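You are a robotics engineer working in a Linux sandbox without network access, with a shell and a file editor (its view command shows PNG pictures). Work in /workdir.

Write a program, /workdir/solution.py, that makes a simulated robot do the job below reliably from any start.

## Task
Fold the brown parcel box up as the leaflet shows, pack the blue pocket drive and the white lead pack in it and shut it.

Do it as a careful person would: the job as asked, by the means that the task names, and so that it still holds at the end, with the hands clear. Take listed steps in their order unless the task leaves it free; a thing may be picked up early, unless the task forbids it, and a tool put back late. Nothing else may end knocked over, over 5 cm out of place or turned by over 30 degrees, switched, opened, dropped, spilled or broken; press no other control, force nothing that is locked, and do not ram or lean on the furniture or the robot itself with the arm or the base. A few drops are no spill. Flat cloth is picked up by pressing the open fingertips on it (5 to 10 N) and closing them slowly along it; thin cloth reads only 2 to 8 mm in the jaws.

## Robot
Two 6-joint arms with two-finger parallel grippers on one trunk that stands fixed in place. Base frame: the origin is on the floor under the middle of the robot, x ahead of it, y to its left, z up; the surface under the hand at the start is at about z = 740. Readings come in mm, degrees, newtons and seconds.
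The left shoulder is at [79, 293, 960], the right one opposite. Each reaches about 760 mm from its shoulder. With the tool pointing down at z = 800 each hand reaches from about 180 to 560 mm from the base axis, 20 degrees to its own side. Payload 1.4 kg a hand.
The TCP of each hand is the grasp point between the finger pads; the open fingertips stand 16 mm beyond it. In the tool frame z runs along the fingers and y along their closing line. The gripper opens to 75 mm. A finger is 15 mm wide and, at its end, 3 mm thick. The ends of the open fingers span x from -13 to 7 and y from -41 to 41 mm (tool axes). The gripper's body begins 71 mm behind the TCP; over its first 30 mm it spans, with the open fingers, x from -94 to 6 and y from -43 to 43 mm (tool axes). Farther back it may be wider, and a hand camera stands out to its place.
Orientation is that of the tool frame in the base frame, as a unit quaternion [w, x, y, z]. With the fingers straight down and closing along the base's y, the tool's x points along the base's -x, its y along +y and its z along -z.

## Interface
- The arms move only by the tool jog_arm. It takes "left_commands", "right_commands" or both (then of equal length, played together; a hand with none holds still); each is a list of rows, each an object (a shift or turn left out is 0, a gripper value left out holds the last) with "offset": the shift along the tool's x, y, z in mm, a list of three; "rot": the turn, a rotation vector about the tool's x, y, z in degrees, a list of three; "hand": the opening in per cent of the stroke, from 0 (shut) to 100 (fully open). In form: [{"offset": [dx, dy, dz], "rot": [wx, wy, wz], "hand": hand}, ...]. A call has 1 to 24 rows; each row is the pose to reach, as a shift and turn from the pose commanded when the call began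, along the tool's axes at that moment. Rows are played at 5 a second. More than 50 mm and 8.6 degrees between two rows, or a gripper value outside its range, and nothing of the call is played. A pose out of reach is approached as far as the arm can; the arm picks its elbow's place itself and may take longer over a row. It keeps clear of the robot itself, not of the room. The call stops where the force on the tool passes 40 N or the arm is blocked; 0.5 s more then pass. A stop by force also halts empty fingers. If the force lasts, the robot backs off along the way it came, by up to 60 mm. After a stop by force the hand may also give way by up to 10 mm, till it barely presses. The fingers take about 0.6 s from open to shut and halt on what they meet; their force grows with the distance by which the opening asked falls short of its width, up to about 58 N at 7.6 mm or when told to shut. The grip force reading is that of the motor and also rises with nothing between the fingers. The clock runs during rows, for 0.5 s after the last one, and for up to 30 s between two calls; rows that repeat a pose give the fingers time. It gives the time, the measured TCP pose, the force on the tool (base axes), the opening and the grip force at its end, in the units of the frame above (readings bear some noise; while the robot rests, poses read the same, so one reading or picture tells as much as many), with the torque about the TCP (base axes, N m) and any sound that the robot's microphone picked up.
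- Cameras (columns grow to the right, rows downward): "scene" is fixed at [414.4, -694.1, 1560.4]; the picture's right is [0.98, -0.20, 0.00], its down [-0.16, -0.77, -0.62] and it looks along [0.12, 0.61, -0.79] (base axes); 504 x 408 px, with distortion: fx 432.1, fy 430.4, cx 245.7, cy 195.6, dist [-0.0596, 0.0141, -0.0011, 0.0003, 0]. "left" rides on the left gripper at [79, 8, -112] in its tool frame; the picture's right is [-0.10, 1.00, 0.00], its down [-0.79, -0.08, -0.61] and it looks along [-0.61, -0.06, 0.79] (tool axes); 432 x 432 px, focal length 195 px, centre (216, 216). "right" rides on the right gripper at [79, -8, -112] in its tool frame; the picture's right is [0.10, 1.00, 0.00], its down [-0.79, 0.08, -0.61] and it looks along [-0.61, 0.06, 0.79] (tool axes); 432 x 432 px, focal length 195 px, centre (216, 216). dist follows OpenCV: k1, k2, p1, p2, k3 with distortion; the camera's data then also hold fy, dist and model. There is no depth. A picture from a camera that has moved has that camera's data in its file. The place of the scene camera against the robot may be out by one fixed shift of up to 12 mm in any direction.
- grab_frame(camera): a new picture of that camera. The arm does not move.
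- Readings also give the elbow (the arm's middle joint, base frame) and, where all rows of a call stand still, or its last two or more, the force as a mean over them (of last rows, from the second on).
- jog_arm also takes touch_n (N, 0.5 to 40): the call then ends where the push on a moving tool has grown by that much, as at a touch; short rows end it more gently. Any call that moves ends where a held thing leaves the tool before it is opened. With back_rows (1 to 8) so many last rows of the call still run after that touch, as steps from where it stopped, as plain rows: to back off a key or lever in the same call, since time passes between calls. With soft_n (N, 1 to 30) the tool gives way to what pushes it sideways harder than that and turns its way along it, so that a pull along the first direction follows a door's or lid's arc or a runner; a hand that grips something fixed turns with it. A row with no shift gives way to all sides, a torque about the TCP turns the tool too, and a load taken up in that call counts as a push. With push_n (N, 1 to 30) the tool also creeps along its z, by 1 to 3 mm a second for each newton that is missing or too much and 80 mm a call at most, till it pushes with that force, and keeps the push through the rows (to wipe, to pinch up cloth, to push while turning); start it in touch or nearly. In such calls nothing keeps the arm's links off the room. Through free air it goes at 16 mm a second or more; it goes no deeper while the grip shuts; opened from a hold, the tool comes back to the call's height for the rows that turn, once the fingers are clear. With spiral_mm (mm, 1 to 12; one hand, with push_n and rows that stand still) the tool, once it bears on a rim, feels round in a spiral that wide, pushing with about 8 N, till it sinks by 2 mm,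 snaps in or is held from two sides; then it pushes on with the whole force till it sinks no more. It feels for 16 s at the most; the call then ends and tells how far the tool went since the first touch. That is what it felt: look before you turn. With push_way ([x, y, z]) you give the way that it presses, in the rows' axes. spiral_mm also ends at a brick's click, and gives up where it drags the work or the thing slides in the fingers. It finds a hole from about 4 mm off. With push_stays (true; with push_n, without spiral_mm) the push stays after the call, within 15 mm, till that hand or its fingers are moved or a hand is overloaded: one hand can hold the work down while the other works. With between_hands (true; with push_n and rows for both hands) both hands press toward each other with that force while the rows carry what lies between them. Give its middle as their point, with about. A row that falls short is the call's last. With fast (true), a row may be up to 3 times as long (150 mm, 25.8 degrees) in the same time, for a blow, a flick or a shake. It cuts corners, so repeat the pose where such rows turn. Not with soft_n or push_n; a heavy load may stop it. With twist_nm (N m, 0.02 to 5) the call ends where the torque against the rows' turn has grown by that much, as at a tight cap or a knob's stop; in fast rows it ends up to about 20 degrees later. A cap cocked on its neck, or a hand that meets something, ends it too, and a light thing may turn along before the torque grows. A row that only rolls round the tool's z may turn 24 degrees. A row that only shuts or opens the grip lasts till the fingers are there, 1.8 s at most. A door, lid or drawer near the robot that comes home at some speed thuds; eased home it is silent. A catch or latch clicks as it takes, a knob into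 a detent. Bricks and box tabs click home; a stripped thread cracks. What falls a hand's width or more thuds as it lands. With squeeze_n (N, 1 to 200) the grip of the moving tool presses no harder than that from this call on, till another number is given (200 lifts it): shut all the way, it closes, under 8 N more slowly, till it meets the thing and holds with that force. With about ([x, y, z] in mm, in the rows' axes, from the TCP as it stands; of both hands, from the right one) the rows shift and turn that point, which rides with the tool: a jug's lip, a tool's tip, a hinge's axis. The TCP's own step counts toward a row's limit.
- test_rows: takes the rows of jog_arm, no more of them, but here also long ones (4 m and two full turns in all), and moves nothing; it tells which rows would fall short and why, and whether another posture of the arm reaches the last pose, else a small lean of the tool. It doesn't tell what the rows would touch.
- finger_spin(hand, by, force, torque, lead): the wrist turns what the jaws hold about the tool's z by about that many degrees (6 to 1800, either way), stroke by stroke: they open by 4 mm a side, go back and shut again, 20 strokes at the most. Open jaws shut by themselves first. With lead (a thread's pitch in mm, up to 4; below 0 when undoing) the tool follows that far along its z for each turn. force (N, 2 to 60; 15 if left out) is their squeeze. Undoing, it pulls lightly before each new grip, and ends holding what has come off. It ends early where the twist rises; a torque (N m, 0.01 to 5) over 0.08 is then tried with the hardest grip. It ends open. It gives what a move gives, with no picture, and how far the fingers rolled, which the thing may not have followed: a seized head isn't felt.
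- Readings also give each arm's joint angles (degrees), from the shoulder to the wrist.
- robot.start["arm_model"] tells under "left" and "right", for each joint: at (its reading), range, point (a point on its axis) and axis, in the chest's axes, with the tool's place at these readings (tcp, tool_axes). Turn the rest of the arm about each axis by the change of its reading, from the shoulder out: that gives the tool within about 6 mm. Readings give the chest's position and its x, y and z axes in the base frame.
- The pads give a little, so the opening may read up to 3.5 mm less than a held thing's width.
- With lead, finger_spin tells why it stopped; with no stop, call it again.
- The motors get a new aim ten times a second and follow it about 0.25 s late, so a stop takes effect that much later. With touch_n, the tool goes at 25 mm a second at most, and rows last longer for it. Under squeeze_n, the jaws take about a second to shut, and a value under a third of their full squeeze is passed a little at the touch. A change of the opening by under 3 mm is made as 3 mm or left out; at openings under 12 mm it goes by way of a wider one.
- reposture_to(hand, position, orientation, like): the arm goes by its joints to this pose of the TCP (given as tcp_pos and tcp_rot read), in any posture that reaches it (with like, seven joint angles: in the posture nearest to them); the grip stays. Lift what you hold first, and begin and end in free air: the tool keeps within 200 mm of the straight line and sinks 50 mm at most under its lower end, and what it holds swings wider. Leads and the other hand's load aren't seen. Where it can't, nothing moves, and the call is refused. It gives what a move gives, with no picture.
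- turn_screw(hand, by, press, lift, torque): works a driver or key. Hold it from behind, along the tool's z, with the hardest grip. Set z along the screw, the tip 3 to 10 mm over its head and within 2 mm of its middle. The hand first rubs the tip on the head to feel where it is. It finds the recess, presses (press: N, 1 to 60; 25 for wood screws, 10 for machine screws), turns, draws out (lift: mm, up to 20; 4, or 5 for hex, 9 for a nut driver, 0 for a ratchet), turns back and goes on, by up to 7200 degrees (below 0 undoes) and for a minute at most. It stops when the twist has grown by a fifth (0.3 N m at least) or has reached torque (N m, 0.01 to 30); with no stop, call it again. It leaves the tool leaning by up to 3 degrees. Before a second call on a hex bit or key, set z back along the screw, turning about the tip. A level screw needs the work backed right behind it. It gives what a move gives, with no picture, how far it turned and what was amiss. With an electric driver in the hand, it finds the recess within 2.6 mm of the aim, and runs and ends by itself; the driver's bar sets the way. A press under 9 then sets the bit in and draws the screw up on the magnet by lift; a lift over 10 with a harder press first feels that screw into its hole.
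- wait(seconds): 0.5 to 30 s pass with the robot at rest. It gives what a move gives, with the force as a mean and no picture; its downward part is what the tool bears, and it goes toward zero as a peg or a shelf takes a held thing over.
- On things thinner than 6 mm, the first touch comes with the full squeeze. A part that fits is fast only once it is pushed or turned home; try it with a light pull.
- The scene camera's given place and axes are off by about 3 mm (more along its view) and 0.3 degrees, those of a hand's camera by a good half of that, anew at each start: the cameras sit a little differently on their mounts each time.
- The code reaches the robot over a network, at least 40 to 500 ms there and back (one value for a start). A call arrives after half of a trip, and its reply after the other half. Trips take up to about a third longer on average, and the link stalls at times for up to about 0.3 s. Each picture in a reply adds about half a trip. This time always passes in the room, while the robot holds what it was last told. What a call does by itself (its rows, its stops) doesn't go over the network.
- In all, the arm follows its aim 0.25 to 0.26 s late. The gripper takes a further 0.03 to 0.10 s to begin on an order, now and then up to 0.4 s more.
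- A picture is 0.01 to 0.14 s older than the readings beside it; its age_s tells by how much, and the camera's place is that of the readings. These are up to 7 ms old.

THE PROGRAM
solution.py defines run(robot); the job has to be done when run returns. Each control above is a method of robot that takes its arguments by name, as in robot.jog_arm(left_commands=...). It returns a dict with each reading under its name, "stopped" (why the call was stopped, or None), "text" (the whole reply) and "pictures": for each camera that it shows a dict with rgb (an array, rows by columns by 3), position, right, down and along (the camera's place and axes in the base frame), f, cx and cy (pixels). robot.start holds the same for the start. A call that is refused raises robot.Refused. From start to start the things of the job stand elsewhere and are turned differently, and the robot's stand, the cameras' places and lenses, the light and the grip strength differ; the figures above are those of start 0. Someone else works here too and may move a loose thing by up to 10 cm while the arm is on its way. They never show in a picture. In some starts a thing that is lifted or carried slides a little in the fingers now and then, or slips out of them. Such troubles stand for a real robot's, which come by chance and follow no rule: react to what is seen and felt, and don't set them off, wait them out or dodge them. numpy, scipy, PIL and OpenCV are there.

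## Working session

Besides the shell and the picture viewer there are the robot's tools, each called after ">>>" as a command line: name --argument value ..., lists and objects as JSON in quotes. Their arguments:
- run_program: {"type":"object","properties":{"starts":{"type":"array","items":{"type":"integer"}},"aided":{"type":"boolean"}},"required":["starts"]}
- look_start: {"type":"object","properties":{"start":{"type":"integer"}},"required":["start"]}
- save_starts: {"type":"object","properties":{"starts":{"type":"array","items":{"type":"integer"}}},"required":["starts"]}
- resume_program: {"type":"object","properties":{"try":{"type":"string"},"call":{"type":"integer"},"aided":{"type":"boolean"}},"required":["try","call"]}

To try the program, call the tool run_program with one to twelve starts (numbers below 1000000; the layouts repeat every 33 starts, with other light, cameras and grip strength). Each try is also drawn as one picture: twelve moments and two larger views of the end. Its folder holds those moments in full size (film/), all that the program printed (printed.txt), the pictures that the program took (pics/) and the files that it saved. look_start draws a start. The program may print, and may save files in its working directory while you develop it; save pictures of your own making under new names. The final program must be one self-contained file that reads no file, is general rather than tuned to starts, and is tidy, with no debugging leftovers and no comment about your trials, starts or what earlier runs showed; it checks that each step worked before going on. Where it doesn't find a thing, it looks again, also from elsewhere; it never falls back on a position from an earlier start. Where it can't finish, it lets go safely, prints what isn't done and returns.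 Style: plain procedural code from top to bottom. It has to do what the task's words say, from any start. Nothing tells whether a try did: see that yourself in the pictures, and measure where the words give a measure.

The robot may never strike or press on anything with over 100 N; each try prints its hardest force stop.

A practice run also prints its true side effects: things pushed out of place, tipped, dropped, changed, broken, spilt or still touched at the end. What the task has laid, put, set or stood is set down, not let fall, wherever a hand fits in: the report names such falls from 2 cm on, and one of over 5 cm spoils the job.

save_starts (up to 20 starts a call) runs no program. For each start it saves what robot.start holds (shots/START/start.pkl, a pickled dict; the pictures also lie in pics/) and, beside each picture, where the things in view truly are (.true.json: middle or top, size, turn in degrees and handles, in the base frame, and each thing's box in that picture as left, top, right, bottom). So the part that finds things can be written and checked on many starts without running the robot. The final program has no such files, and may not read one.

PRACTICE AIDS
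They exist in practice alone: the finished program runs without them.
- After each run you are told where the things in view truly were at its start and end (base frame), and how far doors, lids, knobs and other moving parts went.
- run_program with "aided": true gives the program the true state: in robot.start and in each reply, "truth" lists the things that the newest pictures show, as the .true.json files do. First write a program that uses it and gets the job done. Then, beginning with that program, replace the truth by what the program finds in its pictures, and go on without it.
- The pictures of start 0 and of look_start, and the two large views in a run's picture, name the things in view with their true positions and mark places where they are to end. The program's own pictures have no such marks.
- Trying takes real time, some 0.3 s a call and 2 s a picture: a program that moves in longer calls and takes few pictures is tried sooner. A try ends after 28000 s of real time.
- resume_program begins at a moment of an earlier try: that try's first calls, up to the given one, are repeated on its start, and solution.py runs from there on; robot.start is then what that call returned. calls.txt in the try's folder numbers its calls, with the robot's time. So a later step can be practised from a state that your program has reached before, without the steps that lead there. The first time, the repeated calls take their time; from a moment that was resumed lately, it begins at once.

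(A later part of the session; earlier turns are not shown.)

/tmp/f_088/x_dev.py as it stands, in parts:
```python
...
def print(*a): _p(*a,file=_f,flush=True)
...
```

```bash
cd /workdir; cat f/d_motion.py; cat f/e_look.py
```

```text
# ---------------------------------------------------------------- moving

def call(name, **arguments):
    try:
        reply = getattr(S['robot'], name)(**arguments)
    except S['robot'].Refused as refusal:
        raise Failed(f'a call was refused ({refusal})')
    if name != 'grab_frame':
        S['reply'] = reply
    S['clicks'] += str(reply.get('heard', '')).count('click')
    return reply


def reachable(hand, T):
    q, stretch = joints_for(hand, T)
    return T if stretch > 0 and (LOW < q).all() and (q < HIGH).all() else chain(hand, np.clip(q, LOW, HIGH))[2]


def play(moves, mm=40.0, rest=1, **options):
    """Runs the hands through their lists of (commanded pose, jaws) together, in rows of mm at the most."""
    rows = {hand: [(S['command'][hand], S['jaws'][hand])] for hand in moves}
    for i in range(max(map(len, moves.values())) + rest):
        legs = {hand: (rows[hand][-1], path[min(i, len(path) - 1)]) for hand, path in moves.items()}
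        n = int(max(max(np.divide(apart(a[0], b[0]), (mm, 8.2))) for a, b in legs.values())) + 1
        for hand, (a, b) in legs.items():
            for t in np.arange(1, n + 1) / n:
                rows[hand].append((reachable(hand, blend(a[0], b[0], t)), a[1] + t * (b[1] - a[1])))
    rows = {hand: path[1:] for hand, path in rows.items()}
    while all(rows.values()):
        for hand, path in rows.items():
            steps = [(inv(S['command'][hand]) @ T, jaws) for T, jaws in path[:24]]
            options[hand + '_commands'] = [dict(offset=D[:3, 3].tolist(), rot=turn_vector(D[:3, :3]).tolist(),
                                                hand=float(np.clip(100 * jaws / OPEN, 0, 100))) for D, jaws in steps]
        reply = call('jog_arm', **options)
        stop = reply['stopped'] or ''
        short = max([0.0] + [float(n) + 1 for n in re.findall(r'short by ([\d.]+) mm', reply['text'])])
        row = re.search(r'row (\d+)', stop) or re.search(r'as far as the arm can: row (\d+)', reply['text'])
        done = int(row.group(1)) if row else len(steps)
        sure = max(done - 2, 0) if stop or short else done
        S['trail'].append({hand: [(S['command'][hand], S['jaws'][hand])] + path[:sure] for hand, path in rows.items()})
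        for hand, path in rows.items():
            S['command'][hand], S['jaws'][hand] = path[done - 1]
            if stop or short > 10:
                S['command'][hand] = read_pose(reply, hand)
            if stop or short or 'push_n' in options:
                S['adrift'].add(hand)
            rows[hand] = path[done:] or (path[-1:] if stop else [])
        if short > 10:
            for hand in rows:
                anchor(hand)
            S['wary'] += 3
            raise Failed('a pose was out of reach')
        if stop and 'left the tool' not in stop:
            S['stops'] += 1
            raise Failed(stop)
        if stop and S['carrying']:
            S['trail'] = []
            raise Failed(stop)
        if stop or short and all(rows.values()):
            return play(rows, mm, 0, **options)


def follow(paths, mm=40.0, rest=1, **options):
    """Runs the hands through waypoints given in the box's frame."""
    B = pose_of(S['box'])
    follow_in_room({hand: [moved(B, point) for point in path] for hand, path in paths.items()}, mm, rest, **options)


def follow_in_room(paths, mm=40.0, rest=1, **options):
    play({hand: [(command_for(hand, point), point['jaws']) for point in path] for hand, path in paths.items()},
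         mm, rest, **options)


def anchor(hand):
    """Rows count from the commanded pose, which pushes and stops alter: in free air, sets it anew."""
    reply = S['reply']
    distance, angle = apart(read_pose(reply, hand), S['command'][hand])
    if hand in S['adrift'] or distance > 5 or angle > 1.5:
        T = S['command'][hand] = reachable(hand, read_pose(reply, hand))
        S['adrift'].discard(hand)
        with suppress(Failed):
            call('reposture_to', hand=hand, position=T[:3, 3].tolist(), like=list(reply[hand + '_joint angles']),
                 orientation=np.roll(Rotation.from_matrix(T[:3, :3]).as_quat(), 1).tolist())


def forget_trail(hand):
    for moves in S['trail']:
        moves.pop(hand, None)


def travel(hand, waypoint):
    """Goes through free air to a waypoint in the room: by the joints, not sinking and not swinging out on the way."""
    for _ in range(2):
        forget_trail(hand)
        anchor(hand)
        ends = [S['command'][hand], command_for(hand, waypoint)]
        if max(apart(*ends)) < 0.5 and S['jaws'][hand] == waypoint['jaws']:
            return
        start, end = (joints_for(hand, T)[0] for T in ends)
        n = int(max(np.abs(end - start).max() / 6, apart(*ends)[0] / 40)) + 2
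        poses = [chain(hand, q)[2] for q in np.linspace(start, end, n)]
        first, last = clearance(hand, np.array(ends))
        for k, T in enumerate(poses):
            T[2, 3] = max(T[2, 3], np.interp(k, (0, n - 1), (ends[0][2, 3], ends[1][2, 3])))
            T[:3, 3] += sidestep(hand, T, min(first + 4 * k, last + 4 * (n - 1 - k), 4))
        play({hand: [(T, waypoint['jaws']) for T in poses[1:]]}, 49)
    forget_trail(hand)


def go_to(hand, waypoint):
    travel(hand, moved(pose_of(S['box']), waypoint))


def hand_now(hand):
    """The waypoint at which the hand stands."""
    T = true_pose(hand, read_pose(S['reply'], hand), S['fit'][hand])
    return touch(at(T, (-3, 0, TIP)), T[:3, :3], jaws=S['jaws'][hand])


def tip_in_box(hand):
    return at(inv(pose_of(S['box'])), hand_now(hand)['point'])


def above(hand, waypoint, height):
    """The waypoint at that height: straight up, or a little toward the shoulder where the arm is stretched."""
    climb, inward = TABLE + height - waypoint['point'][2], unit((arm_base(hand) - waypoint['point']) * (1, 1, 0))
    tops = [beside(waypoint, climb * Z + shift * inward) for shift in (0, 15, 30, 60, 90)]
    return tops[np.minimum(reach_margin(hand, np.array([top['pose'] for top in tops])), 1).argmax()]


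def rise(hand, height):
    here = hand_now(hand)
    if here['point'][2] < TABLE + height - 5:
        follow_in_room({hand: [above(hand, here, height)]}, 30)


def free_height():
    """A height at which a hand passes over all of the box."""
    return max(110.0, points_of(S['box'])[:, 2].max() + 40)


def park(hand):
    spot = touch((300, 410 * SIDE[hand] - 30, TABLE + 190), tool_axes((-1, SIDE[hand], 0)), jaws=OPEN)
    if np.linalg.norm(hand_now(hand)['point'] - spot['point']) > 30:
        rise(hand, min(free_height(), 190))
        travel(hand, spot)


def other(hand):
    return HANDS[hand == 'left']


def back_off():
    """After a step went wrong: the hands go back the way they came, till they are in free air again."""
    S['carrying'] = False
    for moves in [moves for moves in S['trail'][::-1] if moves]:
        with suppress(Failed):
            play({hand: rows[::-1] for hand, rows in moves.items()}, 49, 0)
    S['trail'] = []


def until(what, done, act, tries):
    """Acts and looks again till the step is seen to be done."""
    S['wary'] = 0
    for left in range(tries, -1, -1):
        try:
            S['trail'] = []
            if done():
                return
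            if left:
                act()
        except Failed as trouble:
            print(f'{what}: {trouble}.')
            back_off()
    raise Failed(what + ' did not work')
# ---------------------------------------------------------------- looking

def camera_at(hand, read, fit):
    return true_pose(hand, read, fit) @ S['camera'][hand] @ frame(fit[14:17], turn(fit[11:14]))


def shoot(camera):
    view = new_view(call('grab_frame', camera=camera)['pictures'][camera])
    if camera == 'scene':
        return dict(view, pose=S['camera']['scene'])
    read = view['pose'] @ inv(S['camera'][camera])
    return dict(view, hand=camera, read=read, pose=camera_at(camera, read, S['fit'][camera]))


def view_from(hand, point, side, height):
    """Takes a picture with the fingers over the point and the camera on that side, or from as near as the arm gets."""
    toward = unit((arm_base(hand) - point) * (1, 1, 0))
    spot = np.array([*point[:2], TABLE + height])
    options = [touch(spot + shift * toward, tool_axes(unit(side) + swing * toward, lean), jaws=OPEN)
               for shift in (0, 30, 60, 100, 150, 200, -40, -80) for swing in (0, 0.4, 1, 3) for lean in (22, 10, 32)]
    poses = np.array([option['pose'] for option in options])
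    margins = np.minimum(reach_margin(hand, poses), clearance(hand, poses) + 3)
    rise(hand, min(height, free_height()))
    travel(hand, options[np.minimum(margins, 4).argmax()])
    return shoot(hand)


def find_blank():
    """Finds the flat blank with the scene camera, looking again with the arms drawn back where it is not clear."""
    box = S['box']
    for hand in (None,) + HANDS:
        if hand:
            park(hand)
        view = shoot('scene')
        box['place'], match = find_anywhere([view], box)
        if match > 0.4 and fit_outline([view], box, (6, 3, 3))[0] > 0.7:
            return view
    raise Failed('the blank was not found')


def calibration_poses(hand, count):
    """Poses from which the hand's camera sees the blank, as unlike one another in their joint angles as can be."""
    B, options = pose_of(S['box']), []
    for aim, swing, lean, roll, distance in lattice((-110, 0, 110, 210), range(0, 360, 30), (-20, 0, 20, 35),
                                                    (-30, 0, 30), (210, 260)):
        R = turn(Z, swing) @ turn(X, roll) @ tool_axes(X, lean)
        T = frame(at(B, (0, aim, 0)) - R @ (S['camera'][hand][:3, 3] + distance * unit((-0.15, 0, 1))), R)
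        if at(T, (0, 0, TIP))[2] > TABLE + 65 and max(T[0, 3] - 20, at(T, WRIST_IN_TOOL)[0]) < min(B[0, 3] + 40, 500):
            options.append(T)
    options = np.array(options)
    across = (-SIDE[hand] * (spread_over(options, TOOL_CORNERS)[..., 1] + 30)).max(1)
    options = options[(reach_margin(hand, options) > 8) & (options[:, 0, 3] > 260) & (across < 255)]
    q = joints_for(hand, options)[0] * (2, 1, 1, 1, 1.5, 0.6)
    chosen = [np.linalg.norm(q - q.mean(0), axis=1).argmin()]
    while len(chosen) < count:
        chosen.append(np.linalg.norm(q[:, None] - q[chosen], axis=2).min(1).argmax())
    chosen[1:] = sorted(chosen[1:], key=lambda k: q[k, 5])
    return [touch(at(T, (-3, 0, TIP)), T[:3, :3], jaws=OPEN) for T in options[chosen]]


def sight_blank(view, rough):
    """The blank's pose as the camera sees it, with the weights of its six parts; None where it is not seen well."""
    blank = dict(S['box'])
    search_place([view], blank, 80 if rough else 24, 12 if rough else 4)
    match, (V,), slopes = fit_outline([view], blank, (16, 10, 6, 3, 3) if rough else (8, 4, 3), None, 0.01, (5, 15))
    slopes = slopes[:, 3:]
    if match < 0.8 or len(slopes) < 60:
        return None
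    spread, axes = np.linalg.eigh(np.linalg.inv(slopes.T @ slopes) * 0.25 + np.diag([0.1**2] * 3 + [0.5**2] * 3))
    return dict(hand=view['hand'], read=view['read'], V=V, weights=(axes / np.sqrt(spread)).T)


def fit_arms(sightings, rough_place):
    """Fits both arms' errors and the blank's place to all sightings of it; gives how badly each one fits."""
    spread = np.concatenate([ARM_SPREAD, ARM_SPREAD, (8, 8, 0.5)])
    mean = np.concatenate([ARM_MEAN, ARM_MEAN, rough_place])

    def parts(x):
        values = mean + x * spread
        return dict(left=values[:17], right=values[17:34]), values[34:]

    def misfit(x):
        fits, place = parts(x)
        errors = []
        for one in sightings:
            E = inv(camera_at(one['hand'], one['read'], fits[one['hand']])) @ on_table(place) @ inv(one['V'])
            errors.append(one['weights'] @ np.concatenate([turn_vector(E[:3, :3]), E[:3, 3]]))
        return np.concatenate(errors + [x])

    start = (np.concatenate([S['fit']['left'], S['fit']['right'], S['box']['place']]) - mean) / spread
    result = least_squares(misfit, least_squares(misfit, start, max_nfev=3).x, loss='soft_l1', f_scale=2, max_nfev=8)
    S['fit'], S['box']['place'] = parts(result.x)
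    return np.linalg.norm(result.fun[:6 * len(sightings)].reshape(-1, 6), axis=1)


def calibrate():
    """Learns where the hands truly are from pictures of the flat blank, which must lie still meanwhile."""
    box, sightings = S['box'], []
    find_blank()
    rough_place = box['place']
    for hand in HANDS[::-1]:
        park(other(hand))
        for waypoint in calibration_poses(hand, 8):
            travel(hand, waypoint)
            known = sum(one['hand'] == hand for one in sightings)
            view = shoot(hand)
            S['views'].append({key: view[key] for key in ('f', 'cx', 'cy', 'hand', 'read', 'table')})
            sighting = sight_blank(view, known < 3)
            if sighting:
                sightings.append(sighting)
                misfits = fit_arms(sightings, rough_place)
        park(hand)
        if sum(one['hand'] == hand for one in sightings) < 5:
            raise Failed(f'the {hand} camera saw too little of the blank')
    blank, view = dict(box, place=rough_place), shoot('scene')
    match = fit_outline([view], blank, (6, 3))[0]
    if match < 0.6 or np.abs(blank['place'] - rough_place).max() > 4 or misfits.max() > 12:
        raise Failed('the blank was moved')
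    S['camera']['scene'] = on_table(box['place']) @ inv(on_table(blank['place'])) @ S['camera']['scene']
    S['views'].append(dict(view, pose=S['camera']['scene']))
    S['calibrated'] = True


def follow_box(views, creases, reach):
    """Updates the box's place and those creases (name: least and greatest angle) from the views, if they fit."""
    box = dict(S['box'], angles=dict(S['box']['angles']))
    sure = ~np.isin(box['owner'], swung_by(box, [name for name, (low, high) in creases.items() if high - low > 15]))
    rest = dict(box, **{key: box[key][sure] for key in ('owner', 'points', 'normals') if sure.mean() > 0.7})
    search_place(views, rest, reach, reach / 3)
    fit_outline(views, rest, (5,), {name: 8.0 if name in creases else 2.0 for name in box['angles']})
    box['place'] = rest['place']
    for name, (low, high) in creases.items():
        search_crease(views, box, name, low, high)
    match = fit_outline(views, box, (4, 3), {name: 3.0 if name in creases else 1.5 for name in box['angles']})[0]
    if match > 0.78:
        S['box']['place'] = box['place']
        S['box']['angles'].update({name: box['angles'][name] for name in creases})
    return match > 0.78


def view_of_box(hand, y, x=0.0):
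    B = pose_of(S['box'])
    return view_from(hand, at(B, (x, y, 0)), B[:3, 1] * (1 if hand == S['back hand'] else -1), free_height())


def look_at_box(spots, creases=None, aside=0.0):
    """Looks from the spots (hand: y on the box); where the box is not found, from farther off and all around.

    From the middle line a side at 20 degrees looks like one at 50: a view from aside tells them apart."""
    creases = creases or {}
    views = [view_of_box(hand, y, aside) for hand, y in spots.items() if aside]
    views += [view_of_box(hand, y) for hand, y in spots.items()]
    if follow_box(views, creases, 32):
        return
    for hand in HANDS:
        park(hand)
    B = pose_of(S['box'])
    views = [shoot('scene')] + [view_from(hand, B[:3, 3] + 170 * SIDE[hand] * Y, SIDE[hand] * Y, 200) for hand in HANDS]
    search_place(views, S['box'], 130, 45)
    for hand in HANDS:
        park(hand)
    everything = {name: (-5, angle + 20) for name, angle in S['box']['angles'].items() if angle > 5}
    if not follow_box(views[1:] + [view_of_box(hand, y) for hand, y in spots.items()], {**everything, **creases}, 32):
        raise Failed('the box was not made out')


SURVEY = [('left', (420, 330)), ('left', (440, 130)), ('right', (420, -130)), ('right', (420, -400))]


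def survey_view(hand, spot):
    return view_from(hand, np.array([*spot, TABLE]), SIDE[hand] * Y, 200)


def spot_item(item, views):
    """Takes the item's place from the view that shows it best, if one does."""
    place, match = max((find_anywhere([view], item) for view in views), key=lambda found: found[1])
    item['place'] = place if match > 0.55 else None
    return match > 0.55


def find_item(item):
    """Looks for an item, on the table or on the card, from one spot after another."""
    for hand, spot in SURVEY[:2] + [('left', (520, 200)), ('left', (330, 230)), ('left', (420, 0))] + SURVEY[2:]:
        park(other(hand))
        views = [survey_view(hand, spot), shoot('scene')]
        if spot_item(item, [dict(view, table=view['table'] + view['card']) for view in views]):
            return
    raise Failed(f"the {item['name']} was not found")


def chart_table(views):
    """Charts how far each cell is from the table's rim and from what stands on the table."""
    def opened(cells, size):
        return cv2.morphologyEx(cells.astype(np.uint8), cv2.MORPH_OPEN, np.ones((size, size)))

    free = opened(top_view(views, 'table') > 0.7, 5)
    patches = cv2.connectedComponents(free)[1]
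    large = (patches > 0) & (np.bincount(patches.ravel())[patches] > 600)
    top = cv2.fillConvexPoly(np.zeros_like(free), cv2.convexHull(cv2.findNonZero(large.astype(np.uint8))), 1)
    for thing in [S['box']] + S['items']:
        cells = (at(pose_of(thing), thing['points'])[:, :2] - CORNER) / CELL
        for k in range(len(thing['panels'])):
            cv2.fillConvexPoly(free, cv2.convexHull(cells[thing['owner'] == k, ::-1].astype(np.int32)), 1)
    free = opened(cv2.morphologyEx(free, cv2.MORPH_CLOSE, np.ones((9, 9))) & top, 9)
    patches = cv2.connectedComponents(free)[1]
    free = (patches == np.bincount(patches[free > 0]).argmax()).astype(np.uint8)
    in_front, aside = free.cumsum(0) == 0, free.sum(0) <= 25
    for name, inside in (('footing', free), ('room', free | in_front & ~aside), ('air', free | in_front | aside)):
        inward, outward = (cv2.distanceTransform(part, cv2.DIST_L2, 5) for part in (inside, 1 - inside))
        S[name] = (inward - outward) * CELL


def survey():
    """Finds the items and charts the table."""
    for view in S['views']:
        if 'hand' in view:
            view['pose'] = camera_at(view['hand'], view['read'], S['fit'][view['hand']])
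    views = []
    for hand, spot in SURVEY:
        park(other(hand))
        views.append(survey_view(hand, spot))
    for item in S['items']:
        if not spot_item(item, views[:2] + S['views'][-1:]):
            find_item(item)
    chart_table(S['views'] + views)
    S['views'] = []


def charted(name, points):
    cell = np.clip((points[..., :2] - CORNER) / CELL + 0.5, 0, np.array(CELLS) - 1).astype(int)
    return S[name][cell[..., 0], cell[..., 1]]


def clearance(hand, poses):
    """How far the hand and its wrist motor keep from what stands at the back of the table, in steps of 3 mm."""
    wrist = spread_over(poses, WRIST_IN_TOOL[None])
    motor = wrist + 105 * unit((wrist - arm_base(hand)) * (1, 1, 0))
    return (charted('air', np.hstack([spread_over(poses, TOOL_OUTLINE), motor])).min(1) - 32) / 3


def sidestep(hand, T, wanted):
    """The least shift, back or sideways, that gives the hand that clearance."""
    shifts = lattice(range(0, -100, -6), around(90, 6), [0])
    poses = np.tile(T, (len(shifts), 1, 1))
    poses[:, :3, 3] += shifts
    return shifts[(np.linalg.norm(shifts, axis=1) + 12 * np.maximum(wanted - clearance(hand, poses), 0)).argmin()]
```

```bash
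cd /workdir; cat f/h_items.py; cat mock.py; python3 - <<'E'
import cv2,glob,numpy as np
ims=[]
for s in range(144,156):
    im=cv2.imread(f'runs/088_start{s}/film.png'); 
    ims.append(im)
print(ims[0].shape)
E
```

```text
# ---------------------------------------------------------------- the items

def grip_on(item, side, lean):
    """The waypoint that takes the item across its width, in the item's frame."""
    return touch((0, 4 * side, item['floor'] + 5 + lean / 10), tool_axes(side * Y, lean), jaws=2 * item['half'][0] + 16)


def choose_grip(item):
    """The best margin of reach, with the hand, the camera's side and the lean that give it."""
    options = []
    for lean in (20, 28, 10, 3):
        for hand in HANDS:
            for side in MARK:
                grip = moved(pose_of(item), grip_on(item, side, lean))
                poses = np.array([beside(grip, z * Z)['pose'] for z in (0, 80)])
                room = np.interp(headroom(S['box']['place'][None], poses)[0], (-8, 1.5, 5), (2.1, 3, 5))
                margin = min(reach_margin(hand, poses).min(), clearance(hand, poses).min() + 2, room)
                options.append((margin, hand, side, lean))
    return max(options, key=lambda option: option[0])


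def follow_item(item, view):
    """Updates the item's place from the view, if it fits; the item may lie on the table or on the card."""
    view = dict(view, table=view['table'] + view['card'])
    for reach in (16, 120):
        trial = dict(item)
        search_place([view], trial, reach, reach / 2)
        if fit_outline([view], trial, (8, 4, 3))[0] > 0.75:
            item['place'] = trial['place']
            return True
    return False


def look_at_item(item):
    hand = min(HANDS, key=lambda hand: np.linalg.norm(arm_base(hand)[:2] - item['place'][:2]) - 100 * SIDE[hand])
    park(other(hand))
    view = view_from(hand, pose_of(item)[:3, 3] + 20 * SIDE[hand] * Y, SIDE[hand] * Y, free_height())
    if not follow_item(item, view):
        find_item(item)


def pull_nearer(item):
    """Lays a fingertip on an item that no grip reaches and draws it toward the middle of the left arm's range.

    Where the box is in the way of that, it moves the box instead."""
    top = pose_of(item)[:3, 3] + item['thick'] * Z
    back = unit((arm_base('left') - top) * (1, 1, 0))
    options = [('left', touch(top, turn(np.cross(Z, back), tilt) @ tool_axes(turn(Z, swing) @ back)))
               for tilt in (30, 40, 50, 60, 15, 0, -15) for swing in (90, -90)]
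    others = np.vstack([at(pose_of(thing), points_of(thing)) for thing in [S['box']] + S['items'] if thing is not item])
    spare = np.minimum(gap_to(item, others) - 1, 8)
    for most, y in lattice((130, 90, 60, 40), (230, 300, 160, 90)):
        shift = np.array([380, y, top[2]]) - top
        shift *= min(most / np.linalg.norm(shift), 1)
        free = all((gap_to(item, others - t * shift) > spare).all() for t in np.linspace(0, 1, 8))
        if free and np.linalg.norm(shift) > 30 and drag(options, shift, 2):
            item['place'] = item['place'] + 0.9 * shift
            return look_at_item(item)
    start = max((start for _, start in options), key=lambda start: min(reach_margin('left', start['pose']), 6))
    ready_for([{}], 8, [beside(start, d * back)['pose'] for d in (0, 60, 120)])


def within_reach(item):
    for _ in range(5):
        if choose_grip(item)[0] > 2:
            break
        look_at_item(item)
        if choose_grip(item)[0] <= 2:
            pull_nearer(item)
    margin, *grip = choose_grip(item)
    if margin < 0:
        raise Failed(f"the {item['name']} cannot be reached")
    return grip


def take(item, hand, side, lean):
    """Comes over the item, looks where it lies now, and takes it."""
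    grip = grip_on(item, side, lean)
    park(other(hand))
    for _ in range(3):
        aim = pose_of(item)
        over = moved(aim, beside(grip, 80 * Z, OPEN))
        rise(hand, free_height())
        travel(hand, above(hand, over, free_height()))
        follow_in_room({hand: [over]})
        if not follow_item(item, shoot(hand)):
            find_item(item)
            raise Failed(f"the {item['name']} lay elsewhere")
        if apart(aim, pose_of(item))[0] < 15:
            break
    grip = moved(pose_of(item), grip)
    if reach_margin(hand, grip['pose']) < 0:
        raise Failed(f"the {item['name']} lay out of that grip's reach")
    follow_in_room({hand: [beside(grip, z * Z) for z in (60, 35, 35, 15, 4, 0)]}, 30)
    follow_in_room({hand: [dict(grip, jaws=0)] * 6}, squeeze_n=25)
    if not -6 < S['reply'][hand + '_finger_gap'] - 2 * item['half'][0] < 3:
        raise Failed(f"the {item['name']} is not rightly in the fingers")


def item_way(item, hand, grip, goal):
    """Waypoints that carry the gripped item to just over the goal, level, and no higher than what it passes needs."""
    start = pose_of(item)
    spin = bearing(*(goal[:3, :3] @ start[:3, :3].T)[1::-1, 0])
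    shares = np.linspace(0, 1, int(np.linalg.norm(goal[:2, 3] - start[:2, 3]) / 20) + 6)
    ways = [[frame(np.append((start + t * (goal - start))[:2, 3], TABLE), turn(Z, t * angle) @ start[:3, :3])
             for t in shares] for angle in (spin, spin - 360 * np.sign(spin))]
    way = max(ways, key=lambda way: reach_margin(hand, np.array([frame(60 * Z) @ T @ grip['pose'] for T in way])).min())
    first, last = clearance(hand, np.array([start, goal]) @ grip['pose'])
    for k, T in enumerate(way):
        T[:3, 3] += sidestep(hand, T @ grip['pose'], min(first + 2 * k, last + 2 * (len(way) - 1 - k), 3))
    own = np.vstack([points_of(item) * (1, 1, 0), at(grip['pose'], TOOL_CORNERS) - 20 * Z])
    others = np.vstack([at(pose_of(thing), points_of(thing)) + thing['thick'] / 2 * Z
                        for thing in [S['box']] + S['items'] if thing is not item])
    heights = []
    for T in way:
        offsets = others - at(T, own)[:, None]
        heights.append(max([18.0, *(offsets[np.linalg.norm(offsets[..., :2], axis=-1) < 35, 2] + 12)]))
    heights = [max(heights[max(k - 1, 0):k + 2]) for k in range(len(way))]
    return [moved(frame(z * Z) @ T, dict(grip, jaws=0, push=1.5 * Z)) for T, z in zip(way, heights)]


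def move_item(item, hand, side, lean, goal):
    """Takes the item and sets it down with its underside's middle at the goal (a frame in the room)."""
    take(item, hand, side, lean)
    grip = grip_on(item, side, lean)
    way = item_way(item, hand, grip, goal)
    end = moved(goal @ frame(-item['floor'] * Z), dict(grip, jaws=0))
    S['carrying'] = True
    follow_in_room({hand: way + [beside(end, (way[-1]['point'] - end['point'])[2] * Z)]}, 25)
    if S['reply'][hand + '_finger_gap'] < item['thick'] / 2:
        forget_trail(hand)
        raise Failed(f"the {item['name']} slipped out of the fingers")
    follow_in_room({hand: [beside(end, 8 * Z), beside(end, 3 * Z), end, dict(end, push=-2 * Z)]}, 15)
    if (hand_now(hand)['point'] - end['point'])[2] > 9:
        raise Failed(f"the {item['name']} did not go down to its place")
    S['carrying'] = False
    jaws = 2 * item['half'][0] + 7
    follow_in_room({hand: [beside(end, z * Z, jaws) for z in (0, 0, 0, 0, 15, 30, 85)]})
    item['place'] = np.array([*goal[:2, 3], bearing(goal[1, 0], goal[0, 0])])


def set_aside(item, zone):
    """Moves an item that lies in the zone of the work (points in the room) to the nearest free spot outside it."""
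    def done():
        return gap_to(item, zone).min() > 14

    def act():
        hand, side, lean = within_reach(item)
        if done():
            return
        places = lattice(range(230, 600, 15), range(60, 440, 15), range(0, 360, 15))
        frames, grip = on_table(places), grip_on(item, side, lean)
        spots = spread_over(frames, points_of(item) * (1.4, 1.1, 0))
        margins = [reach_margin(hand, frame(z * Z) @ frames @ grip['pose']) for z in (0, 80)]
        margins += [charted('footing', spots).min(1) / 2, clearance(hand, frames @ grip['pose'])]
        margins += [(gap_to(rest, spots).min(1) - 15) / 3 for rest in S['items'] if rest is not item]
        busy = np.vstack([zone, at(pose_of(S['box']), points_of(S['box']))])
        margins.append([((np.abs(at(inv(T), busy)[:, :2]) - item['half']).max(1).min() - 20) / 3 for T in frames])
        best = (np.minimum(np.min(margins, 0), 7) - 0.004 * place_distance(places, item['place'])).argmax()
        move_item(item, hand, side, lean, frames[best])

    until(f"Setting the {item['name']} aside", done, act, 4)


def berth(item, s):
    """Where the item is let down in the box: along that side wall, tipped so that the finger clears the wall."""
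    return frame((s * (62 - item['half'][0]), 4, CARD + item['half'][0] * sin(8)), turn(Y, -8 * s))


def packed(item):
    corners = at(inv(pose_of(S['box'])) @ pose_of(item), item['points'])
    return np.abs(corners[:, 0]).max() < 73 and -62 < corners[:, 1].min() and corners[:, 1].max() < 72


def pack_item(item, s):
    box, tried = S['box'], []

    def done():
        if tried:
            hand, y = tried[-1], 40 * outward(tried[-1])[1]
            look_at_box({hand: y})
            if not follow_item(item, view_of_box(hand, y)):
                find_item(item)
            item['floor'] = CARD * (np.abs(at(inv(pose_of(box)), pose_of(item)[:3, 3])[:2]).max() < HALF_Y)
        return packed(item)

    def act():
        hand, side, lean = within_reach(item)
        inside = berth(item, s) @ frame(R=turn(Z, 0 if side * outward(hand)[1] > 0 else 180))
        grip = grip_on(item, side, lean)
        tried.append(hand)
        look_at_box({hand: 40 * outward(hand)[1]})
        job = {hand: [beside(moved(inside, grip), z * Z) for z in (70, 0)]}
        ready_for([job], next_grips=[] if item['floor'] else [moved(pose_of(item), grip)['pose']])
        move_item(item, hand, side, lean, pose_of(box) @ inside @ np.diag([box['flip'], 1, 1, 1]))
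        item['floor'] = CARD

    until(f"Packing the {item['name']}", done, act, 5)
# mock.py STATEFILE... : runs the plan from state1 with no physics and no vision; lists reach trouble
import sys,glob,pickle,os,time
for f in sorted(glob.glob('/workdir/f/*.py')):
    if '/x_' not in f: exec(compile(open(f).read(),f,'exec'))
np.set_printoptions(suppress=True,linewidth=200,precision=0)
V=os.environ.get('V')
class Robot:
    class Refused(Exception): pass
    def __init__(s): s.T=dict(S['command']);s.t=0;s.gap={h:75 for h in HANDS};s.n=0
    def reply(s):
        r=dict(stopped=None,text='',time_s=s.t)
        for h,T in s.T.items():
            x,y,z,w=Rotation.from_matrix(T[:3,:3]).as_quat();r[h+'_tcp_pos']=T[:3,3];r[h+'_tcp_rot']=[w,x,y,z];r[h+'_finger_gap']=(9 if abs(s.gap[h]-7.5)<.01 else s.gap[h]) or 50;r[h+'_joint angles']=[0]*7;r[h+'_contact_force']=np.zeros(3);r[h+'_grasp_force']=0
        return r
    def reposture_to(s,**k): s.t+=1;return s.reply()
    def jog_arm(s,**k):
        for h in HANDS:
            rows=k.get(h+'_commands')
            if not rows: continue
            assert len(rows)<=24;A=s.T[h];prev=A
            for r in rows:
                T=A@frame(r['offset'],turn(r['rot']));d,a=apart(prev,T);assert d<=50 and a<=8.6,(d,a);prev=T
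                if h=='left' and BIN[0] is not None and binder_gap(h,T)<12: kk='BIN'+who();bad[kk]=min(bad.get(kk,99),round(binder_gap(h,T)));V and print(log[-1],kk,rows.index(r),len(rows),T[:3,3],T[:3,0]*10,binder_gap(h,T),clearance(h,T[None]))
            s.T[h]=prev;s.gap[h]=rows[-1]['hand']*.75;n=len(rows)
        s.t+=n*.2+.8;s.n+=1;return s.reply()
def who():
    fr=sys._getframe(2);w=[]
    while fr and len(w)<3:
        if fr.f_code.co_name not in('play','follow','follow_in_room','until','<lambda>','<listcomp>','<dictcomp>','go_to'): w.append(fr.f_code.co_name+':'+str(fr.f_lineno))
        fr=fr.f_back
    return '<'.join(w)
_cf=command_for;bad={}
def command_for(h,w):
    m=reach_margin(h,w['pose'])
    c=clearance(h,w['pose'][None])[0]
    if V=='air' and c<-6 and 'act' not in who()[:4] and 'hold' not in who()[:4]: k='AIR'+who();bad[k]=min(bad.get(k,0),round(float(c)))
    if m<-.5: k=h[0]+':'+who();bad[k]=min(bad.get(k,0),round(float(m)))
    return _cf(h,w)
def shoot(c): S['robot'].t+=.5;S['pics']=S.get('pics',0)+1;return {}
def follow_box(v,c,r):
    a=S['box']['angles']
    if 'front' in c and a['front']<5: a['front']+=3 if a['front']<2 else 31
    if a['front']==48: a.update(front=90,top=90,inner=90);S['clicks']=2
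    return True
def follow_item(i,v): return True
_take=take
def take(i,h,*a):
    try: _take(i,h,*a)
    except Failed as e:
        if 'rightly' not in str(e): raise
    i['thick0']=i['thick']
def wrap(n):
    f=globals()[n]
    def w(*a):
        r=f(*a);log.append(f"{n[:5]}{(a[0]['place'] if isinstance(a[0],dict) else S['box']['place']).round().astype(int)}");return r
    globals()[n]=w
for n in('carry_box','drag_blank','move_item','pull_nearer'): wrap(n)
_rf=ready_for
def ready_for(jobs,spare=1.5,next_grips=()):
    k=_rf(jobs,spare,next_grips);m=job_margins(S['box']['place'][None],jobs[k],S['items'],next_grips)[0]
    if m<spare: log.append(f'!m{m:.0f}')
    return k
def add_air():
    free=(S['footing']>0).astype(np.uint8);inside=free|(free.cumsum(0)==0)|(free.sum(0)<=25)
    a,b=(cv2.distanceTransform(p.astype(np.uint8),cv2.DIST_L2,5) for p in (inside,1-inside));S.setdefault('air',(a-b)*CELL)
BIN=[None]
def rechart(r):
    global top_view
    BIN[0]=None
    if not os.path.exists(f'/tmp/tv/{r}.pkl'): return
    T=pickle.load(open(f'/tmp/tv/{r}.pkl','rb'));top_view=lambda v,c:T.max(0);chart_table([])
    for c in pickle.load(open(f'runs/{r}/calls.pkl','rb')):
        if 'ring binder' in c['P']:
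            x,y=c['P']['ring binder'][:2].round()
            if x%10==8: x,y=x+3,y-85
            BIN[0]=np.array([x-143,y-40])+pickle.load(open(f'runs/{r}/state1.pkl','rb'))['off'][:2];return
def binder_gap(h,T):
    T=true_pose(h,T,S['fit'][h]);w=at(T,WRIST_IN_TOOL)
    P=np.vstack([at(T,np.vstack([TOOL_CORNERS,(-90,72,-55),(-90,-72,-55),(0,41,16),(0,-41,16)])),w+110*unit((w-arm_base(h))*(1,1,0))])
    d=np.column_stack([BIN[0][0]-P[:,0],BIN[0][1]-P[:,1],P[:,2]-TABLE-330])
    return np.where(d.max(1)>0,np.linalg.norm(np.maximum(d,0),axis=1),d.max(1)).min()
files={}
for d in sorted(glob.glob('/workdir/runs/*/state1.pkl')): files[int(d.split('start')[1].split('/')[0])]=d
for i in ([int(a) for a in sys.argv[1:]] or sorted({k%33:k for k in sorted(files)}.values(),key=lambda k:k%33)):
    S.clear();S.update(pickle.load(open(files[i],'rb'))['S']);S['adrift']=set();add_air();rechart(files[i].split('/')[-2]);S['stops']=0;S['wary']=0;S['trail']=[];S['robot']=Robot();S['reply']=S['robot'].reply();log=[];bad.clear();t0=time.time()
    S['box']={**new_box(),'place':S['box']['place']}
    S['items']=[{**new_item(*a),'place':it['place']} for it,a in zip(S['items'],(('lead pack','white',100,50,20),('pocket drive','blue',98,54,17)))]
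    S['box']['flip']=1.0 if cos(S['box']['place'][2])<0 else -1.0;S['front hand'],S['back hand']=HANDS[::int(S['box']['flip'])]
    try:
        for k,step in enumerate(STEPS[1:]):
            log.append(f'|{k+1}');step()
            if k==0: log.append(f"home{S['home'].astype(int)}")
    except Failed as e: log.append('FAILED '+str(e))
    print(i,re.sub(' +',' ',' '.join(log)).replace('[ ','['),bad or '','t',round(S['robot'].t),'pics',S['pics'],'cpu',round(time.time()-t0))
import resource;print('rss',resource.getrusage(resource.RUSAGE_SELF).ru_maxrss//1000)
(1000, 1280, 3)
```

View /workdir/runs/088_start144/film.png

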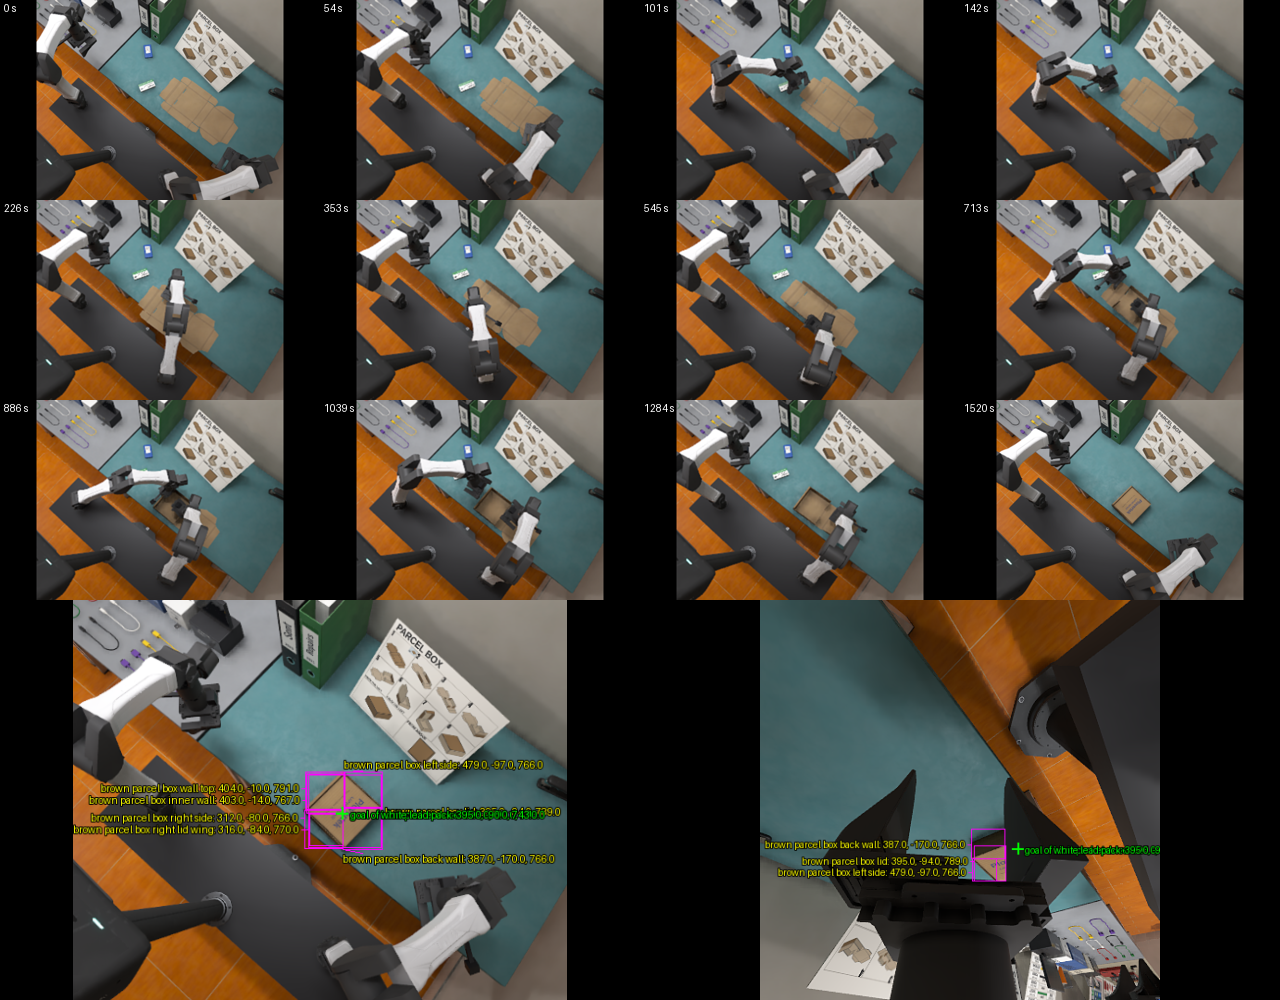

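```bash
cd /workdir; python3 - <<'E'
import cv2,glob,numpy as np
ims=[]
for s in range(144,156):
    f=glob.glob(f'runs/088_start{s}/film/11_*')[0]
    im=cv2.imread(f); im=cv2.resize(im,(480,388)); cv2.putText(im,str(s),(5,25),0,.8,(0,255,255),2)
    ims.append(im)
cv2.imwrite('v/ends.png',np.vstack([np.hstack(ims[i:i+4]) for i in (0,4,8)]))
E
for s in $(seq 144 155); do echo "== $s"; cat runs/088_start$s/printed.txt | cut -c1-160; done; cat f/z_run.py; sed -n 1,400p f/c_vision.py | grep -n "def "
```

```text
== 144
Folding the side+: stopped in row 16 (right hand): the force on the tool passed its limit at 40 N (the readings are from after the stop); the commanded pose is 
The box is folded, packed and shut.
== 145
The box is folded, packed and shut.
== 146
The box is folded, packed and shut.
== 147
The box is folded, packed and shut.
== 148
Folding the wing+: stopped in row 16 (right hand): the force on the tool passed its limit at 40 N (the readings are from after the stop); the commanded pose is 
The box is folded, packed and shut.
== 149
The box is folded, packed and shut.
== 150
The box is folded, packed and shut.
== 151
The box is folded, packed and shut.
== 152
Folding the side-: stopped in row 12 (left hand): the force on the tool passed its limit at 40 N (the readings are from after the stop); the commanded pose is n
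Folding the side-: stopped in row 11 (left hand): the force on the tool passed its limit at 40 N (the readings are from after the stop); the commanded pose is n
Locking the front wall: stopped in row 14 (left hand): the force on the tool passed its limit at 50 N (the readings are from after the stop); the commanded pose
The box is folded, packed and shut.
== 153
Setting the pocket drive aside: stopped in row 11 (left hand): the arm was blocked (forearm on something outside); the commanded pose is now the measured one.
Locking the front wall: stopped in row 15 (left hand): the force on the tool passed its limit at 42 N (the readings are from after the stop); the commanded pose
The box is folded, packed and shut.
== 154
Folding the side-: stopped in row 2 (right hand): the force on the tool passed its limit at 40 N (the readings are from after the stop); the commanded pose is n
Folding the side-: stopped in row 16 (right hand): the force on the tool passed its limit at 40 N (the readings are from after the stop); the commanded pose is 
Locking the front wall: the inner wall did not go down.
The box is folded, packed and shut.
== 155
Folding the side-: stopped in row 12 (right hand): the force on the tool passed its limit at 40 N (the readings are from after the stop); the commanded pose is 
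Locking the front wall: stopped in row 16 (left hand): the force on the tool passed its limit at 40 N (the readings are from after the stop); the commanded pose
The box is folded, packed and shut.
# ---------------------------------------------------------------- the job

def begin(robot):
    cameras = {name: new_view(picture)['pose'] for name, picture in robot.start['pictures'].items()}
    poses = {hand: read_pose(robot.start, hand) for hand in HANDS}
    S.clear()
    S.update(robot=robot, reply=robot.start, command=poses, jaws={hand: OPEN for hand in HANDS})
    S.update(trail=[], adrift=set(), clicks=0, stops=0, wary=0, carrying=False)
    S.update(calibrated=False, fit={hand: ARM_MEAN for hand in HANDS}, views=[], air=np.full(CELLS, 999.0))
    S['camera'] = {'scene': cameras['scene'], **{hand: inv(poses[hand]) @ cameras[hand] for hand in HANDS}}
    S['box'] = new_box()
    S['items'] = [new_item('lead pack', 'white', 100, 50, 20), new_item('pocket drive', 'blue', 98, 54, 17)]


def look_around():
    until('Calibrating the arms', lambda: S['calibrated'], calibrate, 3)
    survey()
    S['box']['flip'] = 1.0 if cos(S['box']['place'][2]) < 0 else -1.0
    S['front hand'], S['back hand'] = HANDS[::int(S['box']['flip'])]


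def clear_the_table():
    jobs = [ear_needs(end, s) for end in MARK for s in MARK] + [front_needs()]
    choose_home(jobs)
    zone = np.vstack([swept_points(job) for job in jobs])
    zone = at(on_table(S['home'], S['box']['flip']), zone[zone[:, 2] < 30])
    for item in sorted(S['items'], key=lambda item: item['place'][0]):
        set_aside(item, zone)


def fold_sides():
    fold_alone('side-', 81.5, 14)
    fold_alone('side+', 81.5, 14)


def fold_ears():
    for end in (-1, 1):
        for s in (1, -1):
            fold_ear(end, s)


def fold_flap_and_wings():
    fold_alone('flap', 55, 10)
    fold_alone('wing+', 88.5, 14)
    fold_alone('wing-', 88.5, 14)


def pack_items():
    for item, s in zip(S['items'], (-1, 1)):
        pack_item(item, s)


STEPS = [look_around, clear_the_table, fold_sides, fold_ears, fold_front, fold_flap_and_wings, raise_back, pack_items,
         shut_lid]


def run(robot):
    begin(robot)
    for k, step in enumerate(STEPS):
        try:
            step()
        except Failed as trouble:
            print(f'Stopped: {trouble}. Not done:', ', '.join(left.__name__.replace('_', ' ') for left in STEPS[k:]))
            break
    else:
        print('The box is folded, packed and shut.')
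    for hand in HANDS:
        with suppress(Failed):
            park(hand)
3:def new_view(picture):
29:def pixels(view, points):
41:def sample(image, uv):
54:def top_view(views, colour, height=0.0):
61:def find_anywhere(views, thing):
79:def outline_in(view, thing, V, frames):
81:    def seen(points):
96:def edges_near(view, colour, uv, across, reach):
114:def search_place(views, thing, reach, swing):
133:def search_crease(views, box, name, low, high):
158:def fit_outline(views, thing, reaches, loose=None, place_spread=20.0, camera_spread=(0.12, 0.6)):
168:    def state(x):
175:    def misfit(x):
```

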